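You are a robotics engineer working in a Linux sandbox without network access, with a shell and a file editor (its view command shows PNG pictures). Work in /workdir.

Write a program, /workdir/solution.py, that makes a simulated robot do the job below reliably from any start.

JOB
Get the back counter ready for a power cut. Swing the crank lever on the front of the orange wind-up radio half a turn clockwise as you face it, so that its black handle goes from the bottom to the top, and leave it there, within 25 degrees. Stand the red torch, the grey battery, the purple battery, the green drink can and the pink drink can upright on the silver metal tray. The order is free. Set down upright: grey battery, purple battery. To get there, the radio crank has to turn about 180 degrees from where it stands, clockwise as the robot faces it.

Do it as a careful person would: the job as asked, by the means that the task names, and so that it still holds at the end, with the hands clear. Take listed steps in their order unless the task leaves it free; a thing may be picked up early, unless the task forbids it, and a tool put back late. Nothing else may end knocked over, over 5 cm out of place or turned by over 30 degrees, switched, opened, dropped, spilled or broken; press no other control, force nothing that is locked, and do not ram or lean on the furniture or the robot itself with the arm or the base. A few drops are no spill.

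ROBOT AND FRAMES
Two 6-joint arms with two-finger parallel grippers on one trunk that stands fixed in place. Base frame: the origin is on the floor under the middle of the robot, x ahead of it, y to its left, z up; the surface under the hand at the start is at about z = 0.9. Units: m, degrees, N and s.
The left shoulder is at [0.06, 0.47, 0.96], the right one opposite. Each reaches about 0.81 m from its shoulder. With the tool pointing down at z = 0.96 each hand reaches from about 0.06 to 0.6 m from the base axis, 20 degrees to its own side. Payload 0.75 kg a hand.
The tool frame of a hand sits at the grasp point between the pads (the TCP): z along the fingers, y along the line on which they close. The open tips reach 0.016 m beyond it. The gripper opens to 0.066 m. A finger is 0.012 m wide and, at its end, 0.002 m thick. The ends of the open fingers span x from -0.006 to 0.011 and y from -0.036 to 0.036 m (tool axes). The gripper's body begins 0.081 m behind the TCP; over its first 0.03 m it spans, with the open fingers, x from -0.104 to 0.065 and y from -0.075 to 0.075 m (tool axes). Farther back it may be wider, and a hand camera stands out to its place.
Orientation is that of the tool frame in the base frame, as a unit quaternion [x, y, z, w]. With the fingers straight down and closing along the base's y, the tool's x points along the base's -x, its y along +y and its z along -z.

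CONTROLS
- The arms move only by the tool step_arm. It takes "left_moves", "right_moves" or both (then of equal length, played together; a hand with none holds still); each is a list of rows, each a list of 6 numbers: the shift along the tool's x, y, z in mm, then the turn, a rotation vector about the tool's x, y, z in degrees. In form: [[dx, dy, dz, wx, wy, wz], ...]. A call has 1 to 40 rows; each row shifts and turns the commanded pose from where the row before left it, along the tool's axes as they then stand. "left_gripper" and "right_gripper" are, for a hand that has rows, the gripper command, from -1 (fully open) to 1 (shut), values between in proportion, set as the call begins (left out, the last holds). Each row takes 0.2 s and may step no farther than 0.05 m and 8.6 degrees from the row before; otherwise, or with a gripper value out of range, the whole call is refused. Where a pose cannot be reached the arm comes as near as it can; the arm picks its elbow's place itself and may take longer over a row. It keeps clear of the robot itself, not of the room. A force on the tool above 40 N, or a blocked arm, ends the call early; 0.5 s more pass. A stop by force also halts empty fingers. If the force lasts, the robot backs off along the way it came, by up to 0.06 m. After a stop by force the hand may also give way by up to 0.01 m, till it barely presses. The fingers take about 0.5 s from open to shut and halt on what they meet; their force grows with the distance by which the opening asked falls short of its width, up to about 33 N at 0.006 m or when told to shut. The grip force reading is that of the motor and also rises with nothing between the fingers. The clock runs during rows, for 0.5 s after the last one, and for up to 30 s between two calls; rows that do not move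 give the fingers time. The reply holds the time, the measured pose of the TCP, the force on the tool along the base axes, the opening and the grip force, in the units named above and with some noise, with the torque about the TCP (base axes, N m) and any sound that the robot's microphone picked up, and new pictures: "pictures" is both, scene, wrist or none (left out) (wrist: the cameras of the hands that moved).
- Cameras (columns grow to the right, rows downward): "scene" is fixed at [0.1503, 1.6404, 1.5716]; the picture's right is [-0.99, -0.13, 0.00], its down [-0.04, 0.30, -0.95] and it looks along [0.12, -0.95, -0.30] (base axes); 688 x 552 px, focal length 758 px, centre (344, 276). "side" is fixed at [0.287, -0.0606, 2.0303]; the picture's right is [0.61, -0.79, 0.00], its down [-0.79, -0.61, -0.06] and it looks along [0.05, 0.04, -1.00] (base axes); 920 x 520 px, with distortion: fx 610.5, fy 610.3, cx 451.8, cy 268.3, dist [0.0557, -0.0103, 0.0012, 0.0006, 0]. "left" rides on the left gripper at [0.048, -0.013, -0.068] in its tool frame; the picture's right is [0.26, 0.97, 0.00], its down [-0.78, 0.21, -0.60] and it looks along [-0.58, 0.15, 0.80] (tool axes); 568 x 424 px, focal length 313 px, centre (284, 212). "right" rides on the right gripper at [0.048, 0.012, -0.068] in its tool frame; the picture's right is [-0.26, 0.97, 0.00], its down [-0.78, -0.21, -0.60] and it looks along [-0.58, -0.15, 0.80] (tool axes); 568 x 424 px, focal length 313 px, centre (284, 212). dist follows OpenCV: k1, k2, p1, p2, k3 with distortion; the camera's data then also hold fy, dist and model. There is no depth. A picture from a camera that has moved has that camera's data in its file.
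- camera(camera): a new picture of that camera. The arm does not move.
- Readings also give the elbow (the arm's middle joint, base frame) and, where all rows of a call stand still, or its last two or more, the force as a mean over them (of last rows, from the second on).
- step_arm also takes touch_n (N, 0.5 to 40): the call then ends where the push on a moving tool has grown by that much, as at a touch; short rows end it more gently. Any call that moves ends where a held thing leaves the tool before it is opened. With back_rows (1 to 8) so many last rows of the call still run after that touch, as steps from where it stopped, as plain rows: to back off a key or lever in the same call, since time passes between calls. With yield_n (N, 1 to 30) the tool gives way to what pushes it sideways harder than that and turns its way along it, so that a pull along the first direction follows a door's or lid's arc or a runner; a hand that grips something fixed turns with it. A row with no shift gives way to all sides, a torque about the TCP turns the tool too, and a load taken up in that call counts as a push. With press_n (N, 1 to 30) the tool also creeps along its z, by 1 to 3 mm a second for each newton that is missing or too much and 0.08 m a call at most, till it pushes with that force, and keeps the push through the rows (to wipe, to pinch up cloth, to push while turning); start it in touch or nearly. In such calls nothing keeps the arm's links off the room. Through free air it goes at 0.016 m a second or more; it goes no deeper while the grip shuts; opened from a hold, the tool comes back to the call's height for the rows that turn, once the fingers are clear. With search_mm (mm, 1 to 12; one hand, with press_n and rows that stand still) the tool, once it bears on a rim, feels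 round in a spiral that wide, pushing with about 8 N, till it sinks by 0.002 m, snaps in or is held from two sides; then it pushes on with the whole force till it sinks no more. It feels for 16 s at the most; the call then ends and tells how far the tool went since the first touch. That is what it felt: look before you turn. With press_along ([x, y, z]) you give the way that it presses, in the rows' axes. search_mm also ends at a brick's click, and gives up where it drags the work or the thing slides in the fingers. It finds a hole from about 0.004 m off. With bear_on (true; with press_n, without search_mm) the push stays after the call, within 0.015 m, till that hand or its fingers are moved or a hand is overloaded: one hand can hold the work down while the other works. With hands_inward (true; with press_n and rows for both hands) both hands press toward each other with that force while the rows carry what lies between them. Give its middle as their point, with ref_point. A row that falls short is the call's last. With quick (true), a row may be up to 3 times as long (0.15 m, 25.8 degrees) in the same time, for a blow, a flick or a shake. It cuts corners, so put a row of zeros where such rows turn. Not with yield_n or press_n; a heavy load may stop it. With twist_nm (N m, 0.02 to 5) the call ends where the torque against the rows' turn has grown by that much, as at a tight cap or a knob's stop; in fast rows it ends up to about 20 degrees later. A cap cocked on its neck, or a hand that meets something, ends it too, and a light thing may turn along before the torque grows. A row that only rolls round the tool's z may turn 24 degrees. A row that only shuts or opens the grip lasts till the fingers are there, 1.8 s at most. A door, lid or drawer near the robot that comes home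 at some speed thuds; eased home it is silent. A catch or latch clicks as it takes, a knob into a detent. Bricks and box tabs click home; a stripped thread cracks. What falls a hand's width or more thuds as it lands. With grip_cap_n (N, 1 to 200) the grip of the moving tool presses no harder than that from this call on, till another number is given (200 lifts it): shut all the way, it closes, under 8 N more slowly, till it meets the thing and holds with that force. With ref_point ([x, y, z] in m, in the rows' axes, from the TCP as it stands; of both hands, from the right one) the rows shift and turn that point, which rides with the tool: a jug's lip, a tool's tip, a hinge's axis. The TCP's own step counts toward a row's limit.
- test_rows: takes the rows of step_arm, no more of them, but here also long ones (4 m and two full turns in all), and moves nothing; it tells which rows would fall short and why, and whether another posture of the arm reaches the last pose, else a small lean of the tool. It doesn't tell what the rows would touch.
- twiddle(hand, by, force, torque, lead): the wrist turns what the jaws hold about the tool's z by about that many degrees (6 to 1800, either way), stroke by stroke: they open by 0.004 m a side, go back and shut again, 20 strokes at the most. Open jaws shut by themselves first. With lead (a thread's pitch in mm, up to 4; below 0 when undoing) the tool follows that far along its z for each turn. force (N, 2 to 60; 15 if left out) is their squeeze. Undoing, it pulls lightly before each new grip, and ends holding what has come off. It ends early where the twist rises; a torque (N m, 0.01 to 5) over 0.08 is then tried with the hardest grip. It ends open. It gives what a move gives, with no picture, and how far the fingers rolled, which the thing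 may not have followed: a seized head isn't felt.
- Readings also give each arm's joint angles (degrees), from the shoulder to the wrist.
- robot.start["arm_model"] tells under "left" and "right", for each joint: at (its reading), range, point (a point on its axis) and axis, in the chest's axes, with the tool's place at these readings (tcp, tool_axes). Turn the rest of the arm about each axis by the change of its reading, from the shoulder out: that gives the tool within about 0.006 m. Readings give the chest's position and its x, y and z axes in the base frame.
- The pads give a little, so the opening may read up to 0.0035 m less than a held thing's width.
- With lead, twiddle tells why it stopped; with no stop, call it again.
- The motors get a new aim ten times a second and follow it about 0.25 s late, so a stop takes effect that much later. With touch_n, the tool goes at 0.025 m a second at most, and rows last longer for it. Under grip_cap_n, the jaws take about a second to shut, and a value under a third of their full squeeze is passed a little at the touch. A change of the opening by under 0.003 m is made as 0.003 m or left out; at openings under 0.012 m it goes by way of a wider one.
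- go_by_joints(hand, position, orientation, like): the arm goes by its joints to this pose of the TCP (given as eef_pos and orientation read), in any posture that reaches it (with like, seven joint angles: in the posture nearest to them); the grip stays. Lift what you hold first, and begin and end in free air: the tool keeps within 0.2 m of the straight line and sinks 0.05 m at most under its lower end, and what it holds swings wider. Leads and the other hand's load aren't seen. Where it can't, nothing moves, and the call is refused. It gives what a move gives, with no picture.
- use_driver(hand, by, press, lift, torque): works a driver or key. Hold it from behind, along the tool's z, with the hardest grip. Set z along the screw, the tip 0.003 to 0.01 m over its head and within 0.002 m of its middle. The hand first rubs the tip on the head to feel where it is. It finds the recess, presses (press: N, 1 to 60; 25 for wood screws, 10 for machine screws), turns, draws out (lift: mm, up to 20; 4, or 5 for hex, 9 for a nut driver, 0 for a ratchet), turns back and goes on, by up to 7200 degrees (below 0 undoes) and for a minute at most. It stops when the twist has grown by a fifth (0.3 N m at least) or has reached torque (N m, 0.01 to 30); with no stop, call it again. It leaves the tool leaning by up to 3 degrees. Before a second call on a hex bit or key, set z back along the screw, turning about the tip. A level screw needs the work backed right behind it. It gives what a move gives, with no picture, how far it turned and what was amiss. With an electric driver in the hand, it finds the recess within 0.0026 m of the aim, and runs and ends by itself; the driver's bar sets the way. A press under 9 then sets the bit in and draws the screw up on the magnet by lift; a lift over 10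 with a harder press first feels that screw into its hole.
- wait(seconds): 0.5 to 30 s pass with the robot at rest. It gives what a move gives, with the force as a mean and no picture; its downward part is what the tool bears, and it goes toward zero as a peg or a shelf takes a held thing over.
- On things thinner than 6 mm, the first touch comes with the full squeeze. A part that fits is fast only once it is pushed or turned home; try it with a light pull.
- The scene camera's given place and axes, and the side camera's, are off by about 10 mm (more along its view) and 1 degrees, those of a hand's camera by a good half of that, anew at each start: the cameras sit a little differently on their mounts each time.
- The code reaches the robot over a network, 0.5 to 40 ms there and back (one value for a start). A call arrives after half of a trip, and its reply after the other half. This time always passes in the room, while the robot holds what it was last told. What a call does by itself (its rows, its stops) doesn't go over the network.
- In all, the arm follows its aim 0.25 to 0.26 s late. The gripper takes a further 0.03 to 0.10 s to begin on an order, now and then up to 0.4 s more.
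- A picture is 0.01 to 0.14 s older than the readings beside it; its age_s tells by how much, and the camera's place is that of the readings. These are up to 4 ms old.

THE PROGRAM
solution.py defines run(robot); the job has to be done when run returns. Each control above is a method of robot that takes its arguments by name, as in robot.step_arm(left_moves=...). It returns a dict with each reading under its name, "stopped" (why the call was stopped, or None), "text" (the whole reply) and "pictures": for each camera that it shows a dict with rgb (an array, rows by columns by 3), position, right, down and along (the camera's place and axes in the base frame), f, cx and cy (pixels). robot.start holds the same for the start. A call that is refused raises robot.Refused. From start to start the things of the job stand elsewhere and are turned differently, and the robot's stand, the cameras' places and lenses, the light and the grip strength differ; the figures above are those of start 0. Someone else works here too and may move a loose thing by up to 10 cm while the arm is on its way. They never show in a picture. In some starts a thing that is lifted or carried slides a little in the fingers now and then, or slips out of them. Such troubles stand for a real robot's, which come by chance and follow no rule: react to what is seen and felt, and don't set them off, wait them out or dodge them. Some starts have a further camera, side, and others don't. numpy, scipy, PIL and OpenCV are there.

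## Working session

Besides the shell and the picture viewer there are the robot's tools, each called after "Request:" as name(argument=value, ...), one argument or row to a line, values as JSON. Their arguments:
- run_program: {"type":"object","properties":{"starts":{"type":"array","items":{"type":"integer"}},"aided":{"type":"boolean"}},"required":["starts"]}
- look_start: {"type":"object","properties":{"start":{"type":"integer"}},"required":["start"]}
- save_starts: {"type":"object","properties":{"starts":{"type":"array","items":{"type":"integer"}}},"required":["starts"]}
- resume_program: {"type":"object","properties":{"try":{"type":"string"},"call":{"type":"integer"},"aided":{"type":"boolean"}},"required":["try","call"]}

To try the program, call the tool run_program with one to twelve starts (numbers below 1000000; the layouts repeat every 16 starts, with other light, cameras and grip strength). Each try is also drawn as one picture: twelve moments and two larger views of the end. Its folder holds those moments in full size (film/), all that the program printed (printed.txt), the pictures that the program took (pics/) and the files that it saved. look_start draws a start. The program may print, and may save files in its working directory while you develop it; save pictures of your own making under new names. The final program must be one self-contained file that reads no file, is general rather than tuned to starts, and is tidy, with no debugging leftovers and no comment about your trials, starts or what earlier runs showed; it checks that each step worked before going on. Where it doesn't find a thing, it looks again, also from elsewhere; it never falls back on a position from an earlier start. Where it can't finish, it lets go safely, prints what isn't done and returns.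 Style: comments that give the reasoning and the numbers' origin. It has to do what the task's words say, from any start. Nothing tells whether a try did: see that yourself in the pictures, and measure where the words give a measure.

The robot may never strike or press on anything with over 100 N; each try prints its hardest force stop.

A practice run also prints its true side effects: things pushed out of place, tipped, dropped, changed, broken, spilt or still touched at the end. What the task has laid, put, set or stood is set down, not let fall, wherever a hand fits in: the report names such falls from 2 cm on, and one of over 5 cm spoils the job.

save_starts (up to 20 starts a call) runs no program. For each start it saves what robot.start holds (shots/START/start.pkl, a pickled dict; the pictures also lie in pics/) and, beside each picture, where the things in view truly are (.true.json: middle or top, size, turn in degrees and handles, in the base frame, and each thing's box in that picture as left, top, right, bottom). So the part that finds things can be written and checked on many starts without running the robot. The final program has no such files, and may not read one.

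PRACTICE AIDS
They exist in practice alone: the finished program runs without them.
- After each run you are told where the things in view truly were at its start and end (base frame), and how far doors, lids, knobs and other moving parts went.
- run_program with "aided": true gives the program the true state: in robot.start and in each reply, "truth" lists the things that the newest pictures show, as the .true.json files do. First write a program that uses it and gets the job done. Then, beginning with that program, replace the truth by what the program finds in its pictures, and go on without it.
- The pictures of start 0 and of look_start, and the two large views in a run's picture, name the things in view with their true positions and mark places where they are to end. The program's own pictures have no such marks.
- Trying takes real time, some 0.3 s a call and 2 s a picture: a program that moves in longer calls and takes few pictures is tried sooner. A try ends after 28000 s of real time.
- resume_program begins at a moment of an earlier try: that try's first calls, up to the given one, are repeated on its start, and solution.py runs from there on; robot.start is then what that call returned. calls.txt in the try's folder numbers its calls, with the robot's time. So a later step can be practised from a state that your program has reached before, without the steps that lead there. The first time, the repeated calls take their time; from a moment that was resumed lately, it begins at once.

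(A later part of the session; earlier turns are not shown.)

```bash
cd /workdir && for f in src/1*.py src/2*.py src/3*.py; do echo "#### $f"; cat $f; done
```

```text
#### src/10_geom.py
from collections import Counter, defaultdict, namedtuple
from copy import copy

import cv2
import numpy as np
from scipy.spatial.transform import Rotation

TOP = 0.9                       # height of the counter
UP = np.array([0.0, 0.0, 1.0])
HANDS = ("left", "right")
SHOULDER = {"left": np.array([0.06, 0.47, 0.96]), "right": np.array([0.06, -0.47, 0.96])}
INWARD = {"left": -1, "right": 1}   # sign of the azimuths that point toward the other arm
OPEN = 0.066                    # widest opening of a gripper
UPPER_ARM, FOREARM, WRIST_TO_TCP = 0.3059, 0.3, 0.2     # from robot.start["arm_model"]
RNG = np.random.default_rng(0)


# ---------------------------------------------------------------- geometry

def unit(v):
    return v / (np.linalg.norm(v, axis=-1, keepdims=True) + 1e-12)


def turn(vector):
    """Rotation matrix of a rotation vector in radians."""
    return cv2.Rodrigues(np.asarray(vector, float).reshape(3))[0]


def turn_vector(matrix):
    return Rotation.from_matrix(matrix).as_rotvec()


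def tool_axes(poses):
    """Axes of poses given as (x, y, z, azimuth, lean, roll): the fingers lean from straight down
    toward the azimuth, and with no roll they close along a level line."""
    azimuth, lean, roll = (np.radians(poses[..., k:k + 1]) for k in (3, 4, 5))
    ahead = np.cos(azimuth) * [1, 0, 0] + np.sin(azimuth) * [0, 1, 0]
    left, z = np.cross(UP, ahead), np.sin(lean) * ahead - np.cos(lean) * UP
    x = np.cross(left, z)
    return np.stack([np.cos(roll) * x + np.sin(roll) * left, np.cos(roll) * left - np.sin(roll) * x, z], -1)


def make_poses(points, azimuth, lean, roll=0.0):
    return np.stack(np.broadcast_arrays(*np.moveaxis(points, -1, 0), azimuth, lean, roll), -1).astype(float)


def shifted(poses, shift):
    return poses + np.concatenate([shift, 0 * shift], -1)


def backed(poses, distance):
    return shifted(poses, -distance * tool_axes(poses)[..., 2])


def heading(vector):
    return np.degrees(np.arctan2(vector[..., 1], vector[..., 0]))


def wrapped(degrees):
    return (degrees + 180) % 360 - 180


def at_height(points, z):
    level = np.asarray(points, float)[..., :2]
    return np.concatenate([level, np.full_like(level[..., :1], z)], -1)


def level_distance(a, b):
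    return float(np.hypot(a[0] - b[0], a[1] - b[1]))


def elbow_for(hand, wrist):
    """Where the elbow is, and the angles of the shoulder (from upright) and of the elbow."""
    span = wrist - SHOULDER[hand]
    length = np.linalg.norm(span, axis=-1)
    inner, outer = (np.arccos(np.clip((a ** 2 + length ** 2 - b ** 2) / (2 * a * length), -1, 1))
                    for a, b in ((UPPER_ARM, FOREARM), (FOREARM, UPPER_ARM)))
    pitch = np.arccos(span[..., 2] / length) - inner
    upper = np.sin(pitch)[..., None] * unit(span * [1, 1, 0]) + np.cos(pitch)[..., None] * UP
    return SHOULDER[hand] + UPPER_ARM * upper, np.stack([pitch, inner + outer], -1)


def wrist_joints(hand, tcp, axes):
    """The axes of the three joints that meet in the wrist, as columns."""
    wrist = tcp - WRIST_TO_TCP * axes[:, 2]
    forearm = unit(wrist - elbow_for(hand, wrist)[0])
    return np.array([forearm, unit(np.cross(forearm, axes[:, 2])), axes[:, 2]]).T


def ramp(x, zero, one):
    return np.clip((x - zero) / (one - zero), 0, 1)


def maximise(score, start, spread, rounds, samples=192):
    """Cross-entropy search: (best value, best row) of a function that scores many rows at once."""
    mean, root = np.array(start, float), np.diag(spread)
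    best = mean
    for _ in range(rounds):
        rows = mean + RNG.normal(size=(samples, len(mean))) @ root.T
        rows[0] = best
        values = score(rows)
        elite = rows[np.argsort(-values)[:samples // 8]]
        best, steps, mean = elite[0], elite - mean, elite.mean(0)
        root = np.linalg.cholesky(0.5 * steps.T @ steps / len(steps) + 0.25 * root @ root.T)
    return float(values.max()), best

#### src/20_view.py

# ---------------------------------------------------------------- pictures

DIRECTIONS = 12     # edge directions that are told apart
TILT_NOISE = 0.022  # radians by which the tilt that one picture shows differs from the hand's usual one


def log_colours(rgb, blur):
    """Log brightness, log red/green and log green/blue. The ratios hardly change with the light;
    the 14 keeps the grain of dark pixels out of them."""
    x = np.log(cv2.GaussianBlur(rgb.astype(np.float32), (0, 0), blur) + 14)
    return x.mean(2), x[..., 0] - x[..., 1], x[..., 1] - x[..., 2]


def colour_maps(rgb):
    """How much each pixel is of each colour, 0 to 1. The limits lie between the ratios that the
    paints show: wood (0.3, 0.45), radio (0.63, 0.8), torch (1.25, 0.1), pink can (0.65, 0.15),
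    purple cell (0.55, -0.7), bare metal and grey (0.05, 0.05)."""
    light, rg, gb = log_colours(rgb, 1.2)
    lit = ramp(light, 3.6, 4.0)
    grey = ramp(np.hypot(rg - 0.04, 1.3 * (gb - 0.04)), 0.3, 0.17) * lit
    return {
        "grey": grey,
        "dark grey": grey * ramp(light - np.percentile(light, 80), -0.15, -0.35),
        "red": ramp(rg, 0.7, 0.9) * ramp(gb, 0.65, 0.45),
        "pink": ramp(rg, 0.38, 0.5) * ramp(rg, 1.0, 0.85) * ramp(rg - gb, 0.03, 0.2) * ramp(gb, -0.3, -0.15),
        "green": ramp(0.35 * gb - rg, 0.0, 0.15) * ramp(gb, 0.1, 0.25),
        "purple": ramp(gb, -0.05, -0.3) * ramp(rg, 0.0, 0.15),
        "orange": ramp(rg, 0.42, 0.52) * ramp(gb, 0.52, 0.66),
        "blue": ramp(rg, -0.1, -0.25) * ramp(gb, -0.15, -0.3),
        "black": ramp(light, 4.4, 4.0) * ramp(np.hypot(rg, gb), 0.55, 0.35),
    }


def edge_maps(rgb):
    """One map for each direction, near 1 on the ridge of an edge that runs that way."""
    x = cv2.GaussianBlur(rgb.astype(np.float32), (0, 0), 0.9)
    light = x.mean(2)
    layers = np.dstack([light, 1.5 * cv2.GaussianBlur(np.diff(x, axis=2), (0, 0), 0.9)])
    ambient = 8 * (cv2.GaussianBlur(light, (0, 0), 4)[..., None] + 14)     # 8 is Sobel's gain
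    gx = cv2.Sobel(layers, cv2.CV_32F, 1, 0) / ambient
    gy = cv2.Sobel(layers, cv2.CV_32F, 0, 1) / ambient
    xx, yy, xy = (gx * gx).sum(2), (gy * gy).sum(2), (gx * gy).sum(2)
    energy = xx + yy + 1e-9
    # A slope of 3 % a pixel counts half: more than the wood's grain, less than any outline.
    ridge = (energy / cv2.dilate(energy, np.ones((3, 3), np.uint8))) ** 2 * energy / (energy + 0.03 ** 2)
    angles = np.arange(DIRECTIONS, dtype=np.float32) * np.float32(2 * np.pi / DIRECTIONS)
    return [ridge * np.clip(((xx - yy) * np.cos(a) + 2 * xy * np.sin(a)) / energy, 0, 1) ** 4 for a in angles]


def finger_outlines(width):
    """Corners of each finger as its hand's camera sees it (tool frame): the outer edge, the tip
    and the inner edge. Triangulated from pictures at several openings."""
    corners = np.array([[0.0147, 0.0206, -0.0285], [0.0055, 0.0015, 0.016],
                        [-0.0043, 0.0, 0.016], [-0.0195, 0.004, -0.0285]]) + [0, width / 2, 0]
    return corners, corners * [1, -1, 1]


class Bias:
    """How a hand truly stands against its readings. The TCP itself is read well, but each wrist joint
    is off by a few degrees. That is learnt, by least squares, from how the upright things and the
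    square radio appear."""

    def __init__(self, hand):
        self.hand, self.mount = hand, np.zeros(3)       # the camera's shift from its given place
        self.weights, self.evidence = np.diag(np.radians([2.5, 1.8, 4.0]) ** -2), np.zeros(3)

    def tilt(self, tcp, axes):
        """The rotation vector from the axes as read to the true ones, and how far that may be off."""
        joints, spread = wrist_joints(self.hand, tcp, axes), np.linalg.inv(self.weights)
        return joints @ spread @ self.evidence, np.sqrt(np.trace(joints @ spread @ joints.T) / 3 + TILT_NOISE ** 2)

    def learn(self, view, tilt):
        """Take in the tilt that a view had left; an upright thing tells only its x and y."""
        rows = wrist_joints(self.hand, view.tcp, view.tool)[:len(tilt)]
        self.weights += rows.T @ rows / TILT_NOISE ** 2
        self.evidence += rows.T @ (view.tilt[:len(tilt)] + tilt) / TILT_NOISE ** 2


class View:
    """A picture of a hand's camera, made ready for matching models against it."""

    def __init__(self, picture, pose, width, bias):
        self.picture, self.bias, (self.tcp, self.tool) = picture, bias, pose
        self.rgb, self.focal, self.centre = picture["rgb"], picture["f"], np.array([picture["cx"], picture["cy"]])
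        self.colours, self.edges = colour_maps(self.rgb), {}
        self.align()
        free = np.zeros(self.rgb.shape[:2], np.uint8)
        free[1:-1, 1:-1] = 1
        for corners in finger_outlines(width):
            a, b, c, d = self.project(self.tcp + corners @ (turn(self.tilt) @ self.tool).T)
            cv2.fillPoly(free, [np.int32([b + 6 * (a - b), b, c, c + 6 * (d - c)])], 0)
        self.free = cv2.erode(free, np.ones((7, 7), np.uint8))

    def align(self):
        """Place the camera by what is known of its hand's bias now."""
        self.tilt, self.doubt = self.bias.tilt(self.tcp, self.tool)
        self.axes = turn(self.tilt) @ np.array([self.picture[name] for name in ("right", "down", "along")]).T
        self.eye = self.tcp + turn(self.tilt) @ (self.picture["position"] - self.tcp + self.tool @ self.bias.mount)
        return self

    def without(self, patches):
        """The same view with some patches, and the black of an arm, counted as out of sight."""
        view = copy(self)
        view.free = self.free * (cv2.dilate(self.colours["black"], np.ones((5, 5), np.uint8)) < 0.5)
        for patch in patches:
            cv2.fillConvexPoly(view.free, patch, 0)
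        return view

    def project(self, points):
        local = (points - self.eye) @ self.axes
        return local[..., :2] / np.maximum(local[..., 2:], 0.002) * self.focal + self.centre

    def index(self, pixels):
        rows, columns = self.free.shape
        return (np.clip(pixels[..., 1], 0, rows - 1).astype(int),
                np.clip(pixels[..., 0], 0, columns - 1).astype(int))

    def shows(self, point):
        return (abs(self.project(point) - self.centre) < self.centre).all()

    def edges_at(self, shrink, wide):
        """Edge maps of the picture made 2**shrink times smaller, with narrow or wide ridges."""
        if (shrink, wide) not in self.edges:
            maps = edge_maps(cv2.resize(self.rgb, None, fx=0.5 ** shrink, fy=0.5 ** shrink,
                                        interpolation=cv2.INTER_AREA))
            disc = cv2.getStructuringElement(cv2.MORPH_ELLIPSE, (5, 5))
            self.edges[shrink, False] = np.array([1.4 * cv2.GaussianBlur(m, (0, 0), 0.7) for m in maps])
            # Lettering is edge all over once widened, so half of the neighbourhood's mean is taken off.
            self.edges[shrink, True] = np.array([1.3 * cv2.GaussianBlur(m, (0, 0), 1.5) - 0.65 * cv2.blur(m, (19, 19))
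                                                 for m in (cv2.dilate(m, disc) for m in maps)])
        return self.edges[shrink, wide]

    def edge_match(self, points, tangents, weights, shrink, wide):
        """(share of an outline that lies on edges, share of it that is in sight)."""
        pixels = self.project(points)
        along = self.project(points + 0.01 * tangents) - pixels
        weights = weights * np.sqrt(np.hypot(along[..., 0], along[..., 1]))
        direction = np.round(np.arctan2(along[..., 0], -along[..., 1]) * DIRECTIONS / np.pi).astype(int)
        i, j = self.index(pixels)
        seen = weights * self.free[i, j] / (weights.sum(-1, keepdims=True) + 1e-9)
        found = self.edges_at(shrink, wide)[direction % DIRECTIONS, i >> shrink, j >> shrink]
        return (seen * found).sum(-1), seen.sum(-1)

    def colour_match(self, colour, points, weights=1.0):
        """(share of the points that show a colour, share of them that is in sight)."""
        i, j = self.index(self.project(points))
        weights = np.broadcast_to(weights, i.shape)
        seen = weights * self.free[i, j] / (weights.sum(-1, keepdims=True) + 1e-9)
        return (seen * self.colours[colour][i, j]).sum(-1), seen.sum(-1)


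def fit_mount(hand, pictures, pose):
    """How far the camera sits from its given place (tool frame), told by where the black fingers
    show. Several pictures are merged, so that the ground behind the fingers is bright all round."""
    merged = dict(pictures[-1], rgb=np.percentile([p["rgb"] for p in pictures], 75, axis=0))
    view = View(merged, pose, OPEN, Bias(hand))
    dark = (1 / (1 + (merged["rgb"].max(2) / 100) ** 6)).astype(np.float32)
    points, normals = [], []
    for side, (a, b, c, d) in zip((-1, 1), finger_outlines(OPEN)):
        for start, end, count in ((b + 0.6 * (a - b), b, 20), (b, c, 10), (c, c + 0.8 * (d - c), 20)):
            line = view.tcp + np.linspace(start, end, count) @ view.tool.T
            du, dv = unit(view.project(line[-1]) - view.project(line[0]))
            points += list(line)
            normals += [[side * dv, -side * du]] * count
    points, normals, mount = np.array(points), np.array(normals), np.zeros(3)
    for blur, spread in ((12, 0.006), (4, 0.002), (1.5, 0.0006)):
        soft = cv2.GaussianBlur(dark, (0, 0), blur)

        def contrast(mounts):
            pixels = view.project(points - (mounts @ view.tool.T)[:, None])
            return (soft[view.index(pixels - blur * normals)] - soft[view.index(pixels + blur * normals)]).mean(1)

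        quality, mount = maximise(contrast, mount, [spread] * 3, 8)
    return quality, mount

#### src/30_solids.py

# ---------------------------------------------------------------- the things that stand

class Solid:
    """A shape that is round about an axis.

    sides: (radius, height, radius, height) of each stretch of its profile.
    rings: (radius, height, face, weight) of each circle that shows as an edge; face is 1 or -1
           where it bounds an end face, whose far half shows from that end as well.
    head:  (radius, height) of a wide part that can hide the rest.
    """

    def __init__(self, sides, rings, head=None):
        self.sides, self.head = np.array(sides), head
        self.radius, self.height = self.sides[:, [0, 2]].max(), max(ring[1] for ring in rings)
        samples = []
        for r0, z0, r1, z1 in sides:
            count = max(2, round((z1 - z0) / 0.006))
            samples += [(r0 + (r1 - r0) * t, z0 + (z1 - z0) * t, (r1 - r0) / (z1 - z0), (z1 - z0) / count)
                        for t in (np.arange(count) + 0.5) / count]
        self.profile = np.array(samples).T
        self.rings = np.array([(*ring, a) for ring in rings for a in (np.arange(24) + 0.5) * np.pi / 12]).T

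    def frame(self, eye, foot, axis):
        """Axes with z along the shape and x toward the camera, and the camera's x and z in them."""
        level = ((eye - foot) * axis).sum(-1, keepdims=True)
        toward = eye - foot - level * axis
        away = np.linalg.norm(toward, axis=-1, keepdims=True) + 1e-9
        return np.stack([toward / away, np.cross(axis, toward / away), axis], -2), away, level

    def in_sight(self, local, away, level):
        if self.head is None:
            return 1.0
        x, y, z = np.moveaxis(local, -1, 0)
        t = (self.head[1] - z) / (level - z + 1e-9)
        return ~((t > 0.002) & (t < 1) & (np.hypot(x + (away - x) * t, y * (1 - t)) < self.head[0]))

    def outline(self, eye, foot, axis):
        """Points, tangents and weights of the edges that show, for many poses at once."""
        axes, away, level = self.frame(eye, foot, axis)
        r, z, slope, step = self.profile
        cos = np.clip((r + slope * (level - z)) / away, -1, 1)     # where the line of sight grazes it
        sin, one = np.sqrt(1 - cos * cos), np.ones_like(cos)
        points = [np.stack([r * cos, s * r * sin, z * one], -1) for s in (1, -1)]
        tangents = [np.stack([slope * cos, s * slope * sin, one], -1) * step[:, None] for s in (1, -1)]
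        weights = [sin > 0.2] * 2
        r, z, face, weight, a = self.rings
        each = np.ones_like(away)[..., None]
        points.append(np.stack([r * np.cos(a), r * np.sin(a), z], -1) * each)
        tangents.append(np.stack([-r * np.sin(a), r * np.cos(a), 0 * a], -1) * each * np.pi / 12)
        weights.append(weight * ((np.cos(a) * away > r) | (face * (level - z) > 0)))
        points, tangents, weights = (np.concatenate(x, 1) for x in (points, tangents, weights))
        return foot[:, None] + points @ axes, tangents @ axes, weights * self.in_sight(points, away, level)

    def band(self, eye, foot, axis, low, high):
        """Points on the surface between two heights and points just beside it, each with weights."""
        axes, away, level = self.frame(eye, foot, axis)
        if low == high:     # the top face, which shows from above only
            around = np.arange(8) * np.pi / 4
            for radii in ((0.3, 0.65), (1.25,)):
                local = np.array([[r * self.radius * np.cos(a), r * self.radius * np.sin(a), low]
                                  for r in radii for a in around])
                yield foot[:, None] + local @ axes, 1.0
            return
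        z = np.linspace(low, high, max(2, round((high - low) / 0.015)))
        r = np.interp(z, self.profile[1], self.profile[0])
        graze = np.arccos(np.clip(r / away, 0, 1))
        for grow, shares in ((0.0, (-0.6, -0.3, 0.0, 0.3, 0.6)), (0.005, (-1, 1))):
            local = np.concatenate([np.stack([(r + grow) * np.cos(s * graze), (r + grow) * np.sin(s * graze),
                                              z + 0 * graze], -1) for s in shares], 1)
            yield foot[:, None] + local @ axes, self.in_sight(local, away, level)


# Profiles as measured in close pictures.
CAN = Solid([(0.029, 0.0094, 0.029, 0.1186), (0.029, 0.1186, 0.0263, 0.126)],
            [(0.029, 0.0094, -1, 0.7), (0.029, 0.0175, 0, 1.0), (0.029, 0.1175, 0, 1.0), (0.0263, 0.127, 0, 0.5),
             (0.024, 0.134, 1, 1.3)])
TORCH = Solid([(0.0178, 0.0, 0.0178, 0.014), (0.0167, 0.014, 0.0167, 0.07), (0.0157, 0.07, 0.0157, 0.1043),
               (0.0157, 0.1043, 0.0256, 0.126), (0.0256, 0.126, 0.0256, 0.1385), (0.0265, 0.1385, 0.0265, 0.15)],
              [(0.0178, 0.0, -1, 1.0), (0.0265, 0.1385, 0, 1.0), (0.0265, 0.15, 1, 0.7)], head=(0.0265, 0.1385))
CELL = Solid([(0.0165, 0.0, 0.0165, 0.0585)], [(0.0165, 0.0, -1, 1.0), (0.0163, 0.0585, 1, 1.0)])

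# Each thing's shape, and its colours as (colour, from height, to height, weight). The cans'
# labels are partly cream and mirror the wood, so their own colour weighs more where it shows.
LOOKS = {
    "red torch": (TORCH, [("red", 0.005, 0.132, 0.75), ("black", 0.141, 0.148, 0.25)]),
    "grey battery": (CELL, [("dark grey", 0.006, 0.052, 1.0)]),
    "purple battery": (CELL, [("purple", 0.006, 0.055, 1.0)]),
    "green can": (CAN, [("green", 0.022, 0.114, 0.7), ("pink", 0.022, 0.114, -0.7), ("grey", 0.131, 0.131, 0.7)]),
    "pink can": (CAN, [("pink", 0.022, 0.114, 0.6), ("green", 0.022, 0.114, -0.7), ("grey", 0.131, 0.131, 0.7)]),
}
PRIOR = 0.004           # what a pose one usual error off costs, as a share of the outline
COUNTER_GRID = np.mgrid[0.22:0.8:0.006, -0.9:0.9:0.006].reshape(2, -1).T


def colour_score(view, name, foot, axis):
    """High where a thing in this pose shows its colours and what lies beside it doesn't."""
    solid, bands = LOOKS[name]
    total = 0.0
    for colour, low, high, weight in bands:
        inside, beside = solid.band(view.eye, foot, axis, low, high)
        found, seen = view.colour_match(colour, *inside)
        total = total + weight * found / np.maximum(seen, 0.6)
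        if weight > 0:
            found, seen = view.colour_match(colour, *beside)
            total = total - 0.6 * weight * found / np.maximum(seen, 0.3)
    return total


def peaks(rows, values, apart, count):
    """The best rows whose first two columns lie apart from each other."""
    chosen, values = [], values.copy()
    while len(chosen) < count and len(values) and values.max() > 0.3:
        chosen.append(rows[values.argmax()])
        values[np.linalg.norm(rows[:, :2] - chosen[-1][:2], axis=1) < apart] = -1
    return chosen


def lies(axis):
    return axis[2] < 0.7


def middle_of(solid, place, axis):
    """The middle of a thing that stands or lies at a place on the counter."""
    return at_height(place, TOP + (solid.radius if lies(axis) else solid.height / 2))


def place_error(view, point):
    """How far a seen place may be off: the hand's own error, and its tilt's over the distance."""
    return 0.004 + (view.doubt + 0.005) * np.linalg.norm(point - view.tcp)


class Sighting:
    """Where one picture shows a thing.

    foot, axis:  its pose as it appears from the hand; the fingers go by this.
    place:       the spot under its middle, with what is left of the camera's tilt taken out.
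    error:       how far that may be off.
    rise:        how much higher it appears than it would on the counter.
    """

    def __init__(self, view, name, foot, axis, place, expected):
        solid = LOOKS[name][0]
        self.view, self.name, self.foot, self.axis, self.place = view, name, foot, axis, at_height(place, TOP)
        middle = foot + axis * solid.height / 2
        self.range, self.error = np.linalg.norm(middle - view.eye), place_error(view, middle)
        self.rise = middle[2] - middle_of(solid, place, axis)[2]
        points, tangents, weights = solid.outline(view.eye, foot[None], axis[None])
        edges, seen = view.edge_match(points, tangents, weights, shrink_for(view, solid, middle, 110), False)
        self.seen = float(seen[0])
        self.enough = self.seen > (0.33 if expected else 0.6)      # less of it will do where it is known to be
        self.edges = float(edges[0]) / max(self.seen, 0.45 if expected else 0.6)
        self.colour = float(colour_score(view, name, foot[None], axis[None])[0])
        self.score = self.edges + 0.5 * self.colour
        self.hull = cv2.convexHull(np.float32(np.clip(view.project(points[0]), -2000, 2000)))

    def agrees(self, other):
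        """Whether this fits another sighting, or what is believed of the thing."""
        return (lies(self.axis) == lies(other.axis)
                and level_distance(self.place, other.place) < 1.3 * (self.error + other.error))

    def overlap(self, other):
        """The share of this one's patch in the picture that the other's covers."""
        return cv2.intersectConvexConvex(self.hull, other.hull)[0] / (cv2.contourArea(self.hull) + 1e-6)


def shrink_for(view, solid, middle, pixels):
    """How often to halve the picture till the thing is no wider than so many pixels."""
    width = 2 * solid.radius * view.focal / np.linalg.norm(middle - view.eye)
    return int(np.clip(np.ceil(np.log2(width / pixels)), 0, 2))


def fit_thing(view, name, place, axis=UP, trust=None):
    """Fit a thing near a place and an axis. The rows are x and y, a stretch along the line of sight
    and two tilts. For an upright thing these stand for the camera's error; a lying one may point
    anywhere, and it slopes a little where it rests on its head or on the tray's rim."""
    solid = LOOKS[name][0]
    seed, lying = middle_of(solid, place, axis), lies(axis)
    across, doubts = ([np.cross(UP, axis), UP], [0.5, 0.07]) if lying else (np.eye(3)[:2], view.doubt)

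    def poses(rows):
        middle = view.eye + (at_height(rows, seed[2]) - view.eye) * np.exp(rows[:, 2:3])
        axes = unit(axis + rows[:, 3:] @ across)
        level = middle if lying else middle + np.cross(np.cross(axes, UP), middle - view.tcp)
        return middle - axes * solid.height / 2, axes, level

    def score(rows, pixels, wide):
        foot, axes, level = poses(rows)
        edges, seen = view.edge_match(*solid.outline(view.eye, foot, axes), shrink_for(view, solid, seed, pixels), wide)
        odd = ((rows[:, 3:] / doubts) ** 2).sum(1) + ((level[:, 2] - seed[2]) / 0.007) ** 2
        if trust:
            odd += ((level - seed)[:, :2] ** 2).sum(1) / trust ** 2
        return edges + 0.3 * (1 - seen) + 0.3 * colour_score(view, name, foot, axes) - PRIOR * odd

    spread = [solid.radius / 3, solid.radius / 3, 0.04, 0.15 if lying else 0.03, 0.03]
    best, row = -9.0, None
    for _ in range(3):      # labels hold many edges, so one search alone can get stuck
        _, rough = maximise(lambda rows: score(rows, 60, True), [*seed[:2], 0, 0, 0], spread, 6)
        value, fine = maximise(lambda rows: score(rows, 110, False), rough, [0.001, 0.001, 0.02, 0.02, 0.02], 7, 128)
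        if value > best:
            best, row = value, fine
        if best < 0.42:     # not worth another search
            break
    return Sighting(view, name, *(x[0] for x in poses(row[None])), expected=bool(trust))


def standing_seeds(view, name):
    """Places on the counter where the colours suggest the thing."""
    solid, bands = LOOKS[name]
    feet = np.c_[COUNTER_GRID, np.full(len(COUNTER_GRID), TOP)]
    feet = feet[np.linalg.norm(feet - view.eye, axis=1) < 0.8]
    colour = "grey" if solid is CAN else bands[0][0]
    heights = np.array([0.92, 0.96, 1.0] if solid is CAN else [0.25, 0.5, 0.75]) * solid.height
    feet = feet[view.colour_match(colour, feet[:, None] + heights[:, None] * UP)[0] > 0.25]
    if not len(feet):
        return []
    axis = np.tile(UP, (len(feet), 1))
    values = colour_score(view, name, feet, axis)
    feet, axis, values = (x[np.argsort(-values)[:600]] for x in (feet, axis, values))
    shrinks = np.array([shrink_for(view, solid, foot + UP * solid.height / 2, 45) for foot in feet])
    for shrink in set(shrinks):
        k = shrinks == shrink
        values[k] = 0.5 * values[k] + view.edge_match(*solid.outline(view.eye, feet[k], axis[k]), shrink, True)[0]
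    return peaks(feet, values, 1.2 * solid.radius, 3)


def lying_seeds(view, name):
    """Places and axes on the counter where the colours suggest the thing lying down."""
    return []
```

```bash
cd /workdir && for f in src/4*.py src/5*.py src/6*.py; do echo "#### $f"; cat $f; done
```

```text
#### src/40_fixtures.py

# ---------------------------------------------------------------- tray, boxes and radio

# Colour, length, width and height of the tray and of the two boxes that a hand could meet.
BOXES = {"tray": ("grey", 0.39, 0.27, 0.018), "basket": ("red", 0.345, 0.255, 0.065),
         "cash box": ("blue", 0.168, 0.25, 0.085)}


def box_score(views, name, rows, margins):
    """For rows of (x, y, yaw): how much of the box's border shows its colour inside and another
    outside, summed over the views."""
    colour, length, width, height = BOXES[name]
    along, across = np.linspace(-0.43, 0.43, 10) * length, np.linspace(-0.4, 0.4, 7) * width
    border = np.array([(u, s * width / 2, 0, s) for s in (1, -1) for u in along]
                      + [(s * length / 2, v, s, 0) for s in (1, -1) for v in across])
    phase = np.exp(1j * rows[:, 2:3])
    centre = rows[:, :1] + 1j * rows[:, 1:2]
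    edge, outward = centre + phase * (border[:, 0] + 1j * border[:, 1]), phase * (border[:, 2] + 1j * border[:, 3])
    total = np.zeros(len(rows))
    for view in views:
        # The outline runs along the foot of the sides that face the camera and the top of the others.
        facing = ((view.eye[0] + 1j * view.eye[1] - edge) * outward.conj()).real > 0
        z = TOP + height * np.where(facing, name == "tray", 1.0)
        for margin in margins:
            inner, outer = (view.index(view.project(np.stack([p.real, p.imag, z], -1)))
                            for p in (edge - margin * outward, edge + margin * outward))
            shade = view.colours[colour]
            total += (view.free[inner] * view.free[outer] * (shade[inner] - shade[outer])).mean(1) / len(margins)
        core = centre + 0.5 * (edge - centre)
        found, seen = view.colour_match(colour, np.stack([core.real, core.imag, 0 * z + TOP + height / 2], -1))
        total -= 0.5 * (seen - found)
    return total


def fit_box(views, name, near=None, within=0.0):
    """(score, (x, y, yaw)) of a box anywhere on the counter, or within some way of an earlier pose."""
    if near is None:
        rows = np.mgrid[0.32:0.8:0.025, -0.95:1.0:0.025, 0:np.pi:np.pi / 14].reshape(3, -1).T
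        middles = np.c_[rows[:, :2], np.full(len(rows), TOP + 0.02)][:, None]
        around = np.array([[0.05, 0, 0], [-0.05, 0, 0], [0, 0.05, 0], [0, -0.05, 0]])
        rows = rows[sum(view.colour_match(BOXES[name][0], middles + around)[0] for view in views) > 0.4]
    else:
        limits = within * np.array([1, 1, 5])
        rows = near + limits * np.mgrid[-1:1:13j, -1:1:13j, -1:1:9j].reshape(3, -1).T
    if not len(rows):
        return 0.0, None

    def score(rows, margins=(0.005, 0.012, 0.02)):
        # A side that is out of sight can't place the box, so it stays where it was in that respect.
        return box_score(views, name, rows, margins) - (near is not None and 0.03 * (((rows - near) / limits) ** 2).sum(1))

    values = np.concatenate([score(part, [0.025]) for part in np.array_split(rows, 1 + len(rows) // 3000)])
    return max((maximise(score, seed, [0.015, 0.015, 0.1], 8, 128) for seed in peaks(rows, values + 9, 0.04, 3)),
               key=lambda result: result[0])


# The radio is bolted square to the counter. Its parts are given from the crank's pivot on its
# front, as measured in close pictures.
PIVOT_HEIGHT = 0.985
CRANK_RADIUS = 0.05
KNOB_DEPTH = 0.066      # from the front to the middle of the black handle
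HUB_FRONT, KNOB_FRONT, LEVER_FRONT, LEVER_HALF = 0.024, 0.074, 0.0226, 0.0092
KNOB = Solid([(0.0104, 0.0, 0.0104, 0.018)], [(0.0104, 0.0, 0, 0.5), (0.0104, 0.018, 1, 1.0)])
HUB = Solid([(0.0141, 0.0, 0.0141, 0.01)], [(0.0141, 0.01, 1, 1.0)])
PANELS = [(-0.038, 0.0312, 0.0725, 0.0915),     # display: y from and to, z from and to
          (0.0694, 0.1326, 0.0826, 0.094),      # name plate
          (0.08, 0.14, -0.0726, 0.0008)]        # grille
ORANGE_SPOTS = np.array([[0, y, z] for y in (-0.055, -0.03, 0.035, 0.06) for z in (-0.06, -0.03, 0.03, 0.055)]
                        + [[0, y, 0.018] for y in (0.085, 0.125)] + [[0, 0.05, 0.085], [0, -0.052, 0.08]])


def crank_arm(degrees):
    """From the pivot toward the handle; 0 is down, and clockwise as the robot faces it passes +y."""
    angle = np.radians(degrees)
    return np.stack([0 * angle, np.sin(angle), -np.cos(angle)], -1)


def handle_offset(degrees):
    return CRANK_RADIUS * crank_arm(degrees) - [KNOB_DEPTH, 0, 0]


def radio_colours(view, pivot, axes):
    """High where the front is orange, and its panels and what lies beside it aren't."""
    def orange(local):
        found, seen = view.colour_match("orange", pivot[:, None] + np.asarray(local, float) @ axes)
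        return found + 0.3 * (1 - seen)

    beyond = [[0.04, y, z] for y in (-0.13, 0.2) for z in (-0.04, 0.04)] + [[0, y, -0.105] for y in (-0.03, 0.1)]
    total = orange(ORANGE_SPOTS) - 0.5 * orange(beyond) - 0.3 * orange([[-HUB_FRONT, 0, 0]])
    for y0, y1, z0, z1 in PANELS:
        total -= 0.2 * orange([[0, y0 + t * (y1 - y0), (z0 + z1) / 2] for t in (0.15, 0.5, 0.85)])
    return total


def radio_outline(view, pivot, axes, angle):
    """Points, tangents and weights of the panels' borders, the hub, the lever and the handle."""
    corners = np.array([[[0, y0, z0], [0, y1, z0], [0, y1, z1], [0, y0, z1]] for y0, y1, z0, z1 in PANELS])
    lines = np.roll(corners, -1, 1) - corners
    local = (corners + np.linspace(0.1, 0.9, 5)[:, None, None, None] * lines).reshape(-1, 3)
    parts = [(pivot[:, None] + local @ axes, np.tile(lines.reshape(-1, 3) / 5, (5, 1)) @ axes,
              np.full((len(pivot), len(local)), 0.7))]
    out = -axes[:, 0]
    arm, side = ((crank_arm(a)[:, None] @ axes)[:, 0] for a in (angle, angle + 90))
    parts.append(HUB.outline(view.eye, pivot + (HUB_FRONT - HUB.height) * out, out))
    parts.append(KNOB.outline(view.eye, pivot + CRANK_RADIUS * arm + (KNOB_FRONT - KNOB.height) * out, out))
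    reach = np.linspace(0.017, 0.037, 6)[:, None]
    for s in (1, -1):
        line = (pivot + LEVER_FRONT * out + s * LEVER_HALF * side)[:, None] + reach * arm[:, None]
        parts.append((line, 0 * line + 0.004 * arm[:, None], np.ones(line.shape[:2])))
    return [np.concatenate(x, 1) for x in zip(*parts)]


class RadioSighting:
    """The radio in one picture, looked for anywhere or within `trust` of a known pivot.

    place:   its pivot, with the camera's tilt taken out.
    handle:  the black handle as it appears from the hand.
    angle:   the crank's angle against the radio's own panels.
    """

    def __init__(self, view, near=None, trust=0.01):
        seed = near
        if near is None:
            grid = np.mgrid[0.55:0.85:0.012, -0.45:0.45:0.008, -0.032:0.033:0.008].reshape(3, -1).T + PIVOT_HEIGHT * UP
            seed = grid[radio_colours(view, grid, np.eye(3)).argmax()]
        shrink = int(CRANK_RADIUS * view.focal / np.linalg.norm(seed - view.eye) > 50)

        def poses(rows):
            pivot, axes = rows[:, :3], Rotation.from_rotvec(rows[:, 3:6]).as_matrix().transpose(0, 2, 1)
            handle = pivot + (handle_offset(rows[:, 6])[:, None] @ axes)[:, 0]
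            return pivot, axes, handle, view.tcp + (axes @ (pivot - view.tcp)[..., None])[..., 0]

        def score(rows, shrink, wide):
            pivot, axes, handle, place = poses(rows)
            edges, seen = view.edge_match(*radio_outline(view, pivot, axes, rows[:, 6]), shrink, wide)
            black = view.colour_match("black", handle[:, None] + 0.005 * np.r_[np.eye(3), -np.eye(3)])[0]
            odd = (rows[:, 3:6] ** 2).sum(1) / view.doubt ** 2 + ((place[:, 2] - PIVOT_HEIGHT) / 0.01) ** 2
            if near is not None:
                odd += ((place - near)[:, :2] ** 2).sum(1) / trust ** 2
            return edges + 0.3 * (1 - seen) + 0.3 * radio_colours(view, pivot, axes) + 0.15 * black - PRIOR * odd

        # Every eighth of a turn is tried, so the angle doesn't depend on what the hand believes it did.
        results = [(0.0, np.array([*seed, 0, 0, 0, angle])) for angle in range(0, 360, 45)]
        for keep, level, wide, spread in ((8, shrink, True, [0.01, 0.007, 0.007, 0.03, 0.03, 0.03, 15]),
                                          (3, 0, True, [0.004, 0.002, 0.002, 0.02, 0.02, 0.02, 8]),
                                          (3, 0, False, [0.002, 0.001, 0.001, 0.02, 0.02, 0.02, 4])):
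            results = sorted((maximise(lambda rows: score(rows, level, wide), row, spread, 9) for _, row in results[:keep]),
                             key=lambda result: -result[0])
        row = results[0][1]
        pivot, axes, handle, place = poses(row[None])
        edges, seen = view.edge_match(*radio_outline(view, pivot, axes, row[None, 6]), 0, False)
        self.score = float(edges[0]) / max(float(seen[0]), 0.5)
        self.angle = (row[6] + 90) % 360 - 90
        self.handle, self.place = handle[0], at_height(place[0], PIVOT_HEIGHT)
        self.view, self.tilt, self.error = view, -row[3:6], place_error(view, pivot[0])
#### src/50_reach.py

# ---------------------------------------------------------------- reach and clearance

SAG = 0.008     # how far under its aim a moving hand may well be


def risk(gap):
    """Cost of a gap: 1 at a touch, and falling by e with each usual error of the hand's place."""
    return np.exp(np.minimum(-gap / 0.008, 6))


def arm_shape(hand, poses):
    """Elbow and wrist for tool poses, and how much reach is left (m; a joint's degree counts 2 mm)."""
    x, y, z = np.moveaxis(tool_axes(poses * [1, 1, 1, 1, 1, 0]), -1, 0)
    wrist = poses[..., :3] - WRIST_TO_TCP * z
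    span, (elbow, angles) = wrist - SHOULDER[hand], elbow_for(hand, wrist)
    length, forearm, side = np.linalg.norm(span, axis=-1), unit(wrist - elbow), unit(np.cross(UP, span))
    bend = np.degrees(np.arccos(np.clip((forearm * z).sum(-1), -1, 1)))
    swivel = np.degrees(np.arctan2((z * side).sum(-1), (z * np.cross(side, forearm)).sum(-1)))
    roll = np.degrees(np.arctan2((forearm * y).sum(-1), -(forearm * x).sum(-1))) + poses[..., 5]
    # The wrist also keeps away from being straight, where it would have to flip over.
    degrees = np.min([81 - np.degrees(angles[..., 0]), 126 - bend, bend - 5, 125 - abs(swivel), 175 - abs(roll)], 0)
    # Near a straight elbow, its friction reads as a force that can stop the arm in free air.
    short = UPPER_ARM + FOREARM - 0.002 - length
    spare = np.min([2 * short, 0.6 * short, span[..., 0] - 0.03, length - 0.15, 0.002 * degrees], 0)
    return elbow, wrist, spare


def braced(hand, pose, force, lead=(0, 0)):
    """The (point, axes) to command so that the tool, held at a pose, pushes with a force. The joints
    give way like springs; their N m a radian are fitted to the lag that the readings show. The
    shoulder and the elbow are sent further by their `lead`."""
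    point, axes = pose[:3], tool_axes(pose)
    elbow, wrist, _ = arm_shape(hand, pose)
    shoulder, (forearm, hinge, _) = SHOULDER[hand], wrist_joints(hand, point, axes).T
    side = unit(np.cross(UP, wrist - shoulder))
    for joint, axis, stiffness, extra in ((wrist, hinge, 60, 0), (wrist, forearm, 60, 0), (elbow, side, 250, lead[1]),
                                          (shoulder, side, 190, lead[0]), (shoulder, UP, 210, 0)):
        give = turn(axis * (np.cross(pose[:3] - joint, force) @ axis / stiffness + extra))
        point, axes = joint + give @ (point - joint), give @ axes
    return point, axes


def hand_balls(hand, width):
    """Balls (x, y, z, radius in the tool frame) that cover the fingers, the body and the camera."""
    finger = [(0.002, 0.002, 0.009, 0.006), (0.001, 0.005, -0.005, 0.01), (0, 0.008, -0.022, 0.015),
              (0, 0.015, -0.042, 0.021), (0, 0.02, -0.065, 0.025)]
    body = [(-0.008, 0.055, -0.1, 0.024), (0.016, 0.055, -0.1, 0.022), (0, 0.025, -0.105, 0.03)]
    return np.array([(x, s * (width / 2 + y), z, r) for x, y, z, r in finger for s in (1, -1)]
                    + [(x, s * y, z, r) for x, y, z, r in body for s in (1, -1)]
                    + [(0.053, 0.013 * INWARD[hand], -0.076, 0.016), (0.042, 0.013 * INWARD[hand], -0.1, 0.016),
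                       (-0.082, 0, -0.103, 0.03), (-0.065, 0, -0.12, 0.028), (-0.035, 0, -0.13, 0.025),
                       (0, 0, -0.135, 0.035), (0, 0, -0.165, 0.035), (0, 0, -0.2, 0.035)])


def prism(middle, half=(0, 0), radius=0.0, bottom=0.0, top=TOP, yaw=0.0):
    """An upright obstacle: a rectangle grown by a radius."""
    return (float(middle[0]), float(middle[1]), yaw, *half, radius, bottom, top)


def level_gap(obstacle, x, y):
    """Level distance from places to a prism's outline."""
    middle_x, middle_y, yaw, half_x, half_y, radius = np.float32(obstacle[:6])
    u, v = x - middle_x, y - middle_y
    if half_x or half_y:
        u, v = (np.maximum(abs(u * np.cos(yaw) + v * np.sin(yaw)) - half_x, 0),
                np.maximum(abs(v * np.cos(yaw) - u * np.sin(yaw)) - half_y, 0))
    return np.sqrt(u * u + v * v) - radius


class Sweep:
    """The room that an arm takes at many poses."""

    def __init__(self, hand, poses, balls):
        tcp, axes = poses[..., :3], tool_axes(poses)
        elbow, wrist, self.spare = arm_shape(hand, poses)
        forearm = wrist[..., None, :] + np.linspace(0.15, 1, 7)[:, None] * (elbow - wrist)[..., None, :]
        centres = np.concatenate([tcp[..., None, :] + balls[:, :3] @ np.swapaxes(axes, -1, -2), forearm], -2)
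        self.x, self.y, self.z = np.ascontiguousarray(np.moveaxis(centres, -1, 0), np.float32)
        self.radii = np.float32(np.r_[balls[:, 3], np.full(7, 0.035)])

    def gap(self, obstacle):
        """Least distance to a prism, for each pose."""
        bottom, top = np.float32(obstacle[6:])
        level, over = level_gap(obstacle, self.x, self.y), np.maximum(self.z - top, bottom - self.z)
        outside = np.sqrt(np.maximum(level, 0) ** 2 + np.maximum(over, 0) ** 2)
        return (outside + np.minimum(np.maximum(level, over), 0) - self.radii).min(-1)

    def cost(self, obstacles):
        return risk(self.spare) + sum(risk(self.gap(obstacle)) for obstacle in obstacles)


def to_polar(hand, poses):
    """Poses as (radius, bearing, z, azimuth less bearing, lean, roll) about the arm's shoulder.
    Straight lines in these numbers are what the arm does most easily."""
    span = poses[..., :3] - SHOULDER[hand]
    polar = poses.copy()
    polar[..., 0], polar[..., 1] = np.hypot(span[..., 0], span[..., 1]), heading(span)
    polar[..., 3] -= polar[..., 1]
    return polar


def from_polar(hand, polar):
    poses, bearing = np.array(polar, float), np.radians(np.asarray(polar)[..., 1])
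    poses[..., 3] += poses[..., 1]
    poses[..., :2] = SHOULDER[hand][:2] + poses[..., :1] * np.stack([np.cos(bearing), np.sin(bearing)], -1)
    return poses


def find_route(hand, start, goal, balls, obstacles, edge=None):
    """Poses from start to goal by way of two free corners. For a load, the counter's edge is given:
    it stays behind that and low where it can, so that it comes to no harm if it slips."""
    ends = to_polar(hand, np.array([start, goal]))
    metres = np.array([1, np.radians(ends[:, 0].mean()), 1, 0.002, 0.002, 0.001])

    def routes(rows, count):
        corners = ends[0] + np.array([[0], [0.2], [0.8], [1]]) * (ends[1] - ends[0]) + np.zeros((len(rows), 1, 1))
        corners[:, 1:3, :5] += rows.reshape(-1, 2, 5) / metres[:5]
        corners[..., 2] = np.maximum(corners[..., 2], ends[:, 2].min())
        legs = corners[:, :3, None] + np.linspace(0, 1, count + 1)[1:, None] * np.diff(corners, axis=1)[:, :, None]
        lengths = np.linalg.norm(np.diff(corners, axis=1) * metres, axis=-1)
        return from_polar(hand, legs.reshape(len(rows), -1, 6)), np.repeat(lengths / count, count, 1)

    def score(rows):
        poses, steps = routes(rows, 9)
        cost = Sweep(hand, shifted(poses, -SAG * UP), balls).cost(obstacles)
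        if edge is not None:
            cost += 0.25 * ramp(poses[..., 2] - ends[:, 2].max(), 0, 0.04) + 0.4 * ramp(poses[..., 0] - edge, 0.07, 0)
        return -cost.max(1) - ((cost + 0.02) * steps).sum(1) / 0.05

    spread = np.tile([0.04, 0.04, 0.03, 0.02, 0.01], 2)
    searches = [maximise(score, np.tile([inward, 0, up, 0, 0], 2), spread, 8, 64) for inward, up in ((0, 0), (-0.04, 0.1))]
    row = max([(score(np.zeros((1, 10)))[0] + 0.05, np.zeros(10)), *searches], key=lambda result: result[0])[1]
    return routes(row[None], 9)[0][0]
#### src/60_scene.py

# ---------------------------------------------------------------- what is known of the counter

class Thing:
    """One of the five things: where it is believed to be, how far that may be off, and its axis
    from the foot to the top."""

    def __init__(self, name, place, error, axis=UP):
        self.name, self.solid, self.place, self.error, self.axis = name, LOOKS[name][0], place, error, axis
        self.lost = False

    def top(self):
        return 2 * middle_of(self.solid, self.place, self.axis)[2] - TOP

    def prism(self, margin=0.0):
        half = (self.solid.height / 2 - 0.6 * self.solid.radius, 0) if lies(self.axis) else (0, 0)
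        return prism(self.place, half, self.solid.radius + 0.5 * self.error + margin, top=self.top() + margin / 2,
                     yaw=float(np.radians(heading(self.axis))))

    def patch(self, view):
        """The outline of the part of a picture that it may take up."""
        ends = middle_of(self.solid, self.place, self.axis) + np.array([[-0.5], [0.5]]) * self.solid.height * self.axis
        around = unit(np.cross(self.axis, [[1, 0, 1], [1, 1, 1], [0, 1, 1], [-1, 1, 1]]))
        corners = ends[:, None] + (self.solid.radius + self.error) * np.r_[around, -around]
        return cv2.convexHull(np.int32(np.clip(view.project(corners.reshape(-1, 3)), -2000, 2000)))


class Scene:
    """What is known of the counter, kept up to date from every picture."""

    def __init__(self):
        self.things, self.boxes = {}, {}
        self.tray = self.pivot = None
        self.pivot_error, self.angle = 0.03, 0.0
        self.failed = defaultdict(list)     # for each step, the grasps that didn't work

    def from_tray(self, local):
        spots = self.tray[0] + 1j * self.tray[1] + np.exp(1j * self.tray[2]) * (local[..., 0] + 1j * local[..., 1])
        return np.stack([spots.real, spots.imag, TOP + 0 * spots.real], -1)

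    def to_tray(self, place):
        local = (place[0] - self.tray[0] + 1j * (place[1] - self.tray[1])) * np.exp(-1j * self.tray[2])
        return np.array([local.real, local.imag])

    def edge(self):
        """The counter's front edge; the radio is bolted down 0.435 behind it."""
        return self.pivot[0] - 0.435

    def prisms(self):
        return {name: thing.prism() for name, thing in self.things.items()}

    def obstacles(self, held=None):
        """What a route keeps off. A hand on its way is less sure of its place than one that has
        looked and settled, and a touch is enough to topple a thing, so these get a wide berth."""
        return [*self.fixtures(), *(thing.prism(0.02) for thing in self.things.values() if thing.name != held)]

    def fixtures(self, crank=True):
        """Everything but the five things. The counter's height is known better than any seen place,
        so it is given a few millimetres low, which weighs its gap accordingly."""
        x, y, _ = self.pivot
        found = [prism((x + 0.1, 0), (0.53, 2), top=TOP - 0.006),
                 prism((x + 0.3, 0), (0.1, 2), top=3),                                  # wall
                 prism((x + 0.2, y + 0.7), (0.1, 0.4), bottom=1.15, top=3),             # key cabinet
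                 prism((x + 0.044, y + 0.035), (0.044, 0.105), top=1.085),              # radio
                 prism((x + 0.08, y + 0.035), (0.01, 0.105), top=1.22),                 # its aerial
                 prism((x - 0.012, y + 0.11), radius=0.018, bottom=1.02, top=1.05)]     # its power switch
        if crank:
            side = CRANK_RADIUS * crank_arm(self.angle)[1] / 2
            found.append(prism((x - 0.04, y + side), (0.04, 0.012 + abs(side)), top=PIVOT_HEIGHT + 0.062))
        for name, pose in self.boxes.items():
            _, length, width, height = BOXES[name]
            found.append(prism(pose, (length / 2, width / 2), radius=0.015, top=TOP + height, yaw=pose[2]))
        for local, half in (((0.187, 0), (0.008, 0.13)), ((0, 0.127), (0.19, 0.008))):
            found += [prism(self.from_tray(s * np.array(local)), half, top=TOP + 0.016, yaw=self.tray[2]) for s in (1, -1)]
        return found

    def missing(self, name):
        return name not in self.things or self.things[name].lost

    def on_tray(self, name):
        if self.missing(name) or lies(self.things[name].axis):
            return False
        thing = self.things[name]
        return bool((abs(self.to_tray(thing.place)) < TRAY_FLOOR - thing.solid.radius + 0.008).all())

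    def plausible(self, sighting):
        """Clear enough, not a part of the radio, and no farther off than someone may have moved it."""
        x, y, _ = sighting.place - self.pivot
        return (sighting.score > 0.62 and sighting.enough and sighting.range < 0.7
                and not (x > -0.03 and abs(y - 0.035) < 0.15 + x)
                and (self.missing(sighting.name) or level_distance(sighting.place, self.things[sighting.name].place) < 0.15))

    def sightings(self, view):
        """The best reading of one picture: no thing twice, and no two things in one patch of it.
        Only a thing that has gone missing is looked for lying down."""
        rated = []
        for name in LOOKS:
            seeds, thing = [(place, UP) for place in standing_seeds(view, name)], self.things.get(name)
            if thing and view.shows(at_height(thing.place, 0.2 * TOP + 0.8 * thing.top())):
                rated.append((0.1, fit_thing(view, name, thing.place, thing.axis, thing.error + 0.005)))
            if thing and (thing.lost or lies(thing.axis)):
                seeds += lying_seeds(view, name)
            rated += [(0.0, fit_thing(view, name, *seed)) for seed in seeds]
        kept = []
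        for _, sighting in sorted(rated, key=lambda entry: -entry[0] - entry[1].score):
            if self.plausible(sighting) and not any(
                    other.name == sighting.name or sighting.overlap(other) > 0.55
                    or level_distance(other.place, sighting.place) < 0.03 for other in kept):
                kept.append(sighting)
        return kept

    def see_things(self, views):
        """Take in what some pictures show of the five things. Gives the nearest sighting of each."""
        found, nearest = [sighting for view in views for sighting in self.sightings(view)], {}
        for name in LOOKS:
            own = [sighting for sighting in found if sighting.name == name]
            groups = [[b for b in own if b.agrees(a)] for a in own]
            group = max(groups, key=lambda group: sum((s.score - 0.5) / s.error for s in group), default=None)
            if not group:
                continue
            best = min(group, key=lambda sighting: sighting.error)
            place = np.average([s.place for s in group], 0, [s.error ** -2 for s in group])
            if not self.missing(name) and best.agrees(self.things[name]):
                thing = self.things[name]
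                place = np.average([place, thing.place], 0, [best.error ** -2, thing.error ** -2])
                error = min(best.error, thing.error)
            elif max(sighting.score for sighting in group) > 0.72:      # a new place needs more proof
                error = best.error
            else:
                continue
            self.things[name], nearest[name] = Thing(name, place, error, best.axis if lies(best.axis) else UP), best
            for sighting in group:
                if sighting.score > 0.85 and sighting.seen > 0.55 and not lies(sighting.axis):
                    sighting.view.bias.learn(sighting.view, np.cross(sighting.axis, UP)[:2])
        return nearest

    def find_tray(self, views):
        """Where some pictures show the tray, and whether that is clearly not where it was."""
        views = [view.align().without([thing.patch(view) for thing in self.things.values()]) for view in views]
        (here, _), (there, pose) = (fit_box(views, "tray", self.tray, within) for within in (0.012, 0.12))
        return pose, there > here + 0.12 * len(views) and level_distance(pose, self.tray) > 0.03

    def see_radio(self, view):
        """Take in the radio if the picture shows it clearly."""
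        sighting = RadioSighting(view, self.pivot, self.pivot_error + 0.005)
        if sighting.score < 0.42:
            return None
        if sighting.score > 0.5:
            view.bias.learn(view, sighting.tilt)
        if sighting.error < self.pivot_error + 0.002:
            self.pivot, self.pivot_error = sighting.place, sighting.error
        self.angle = sighting.angle
        return sighting
```

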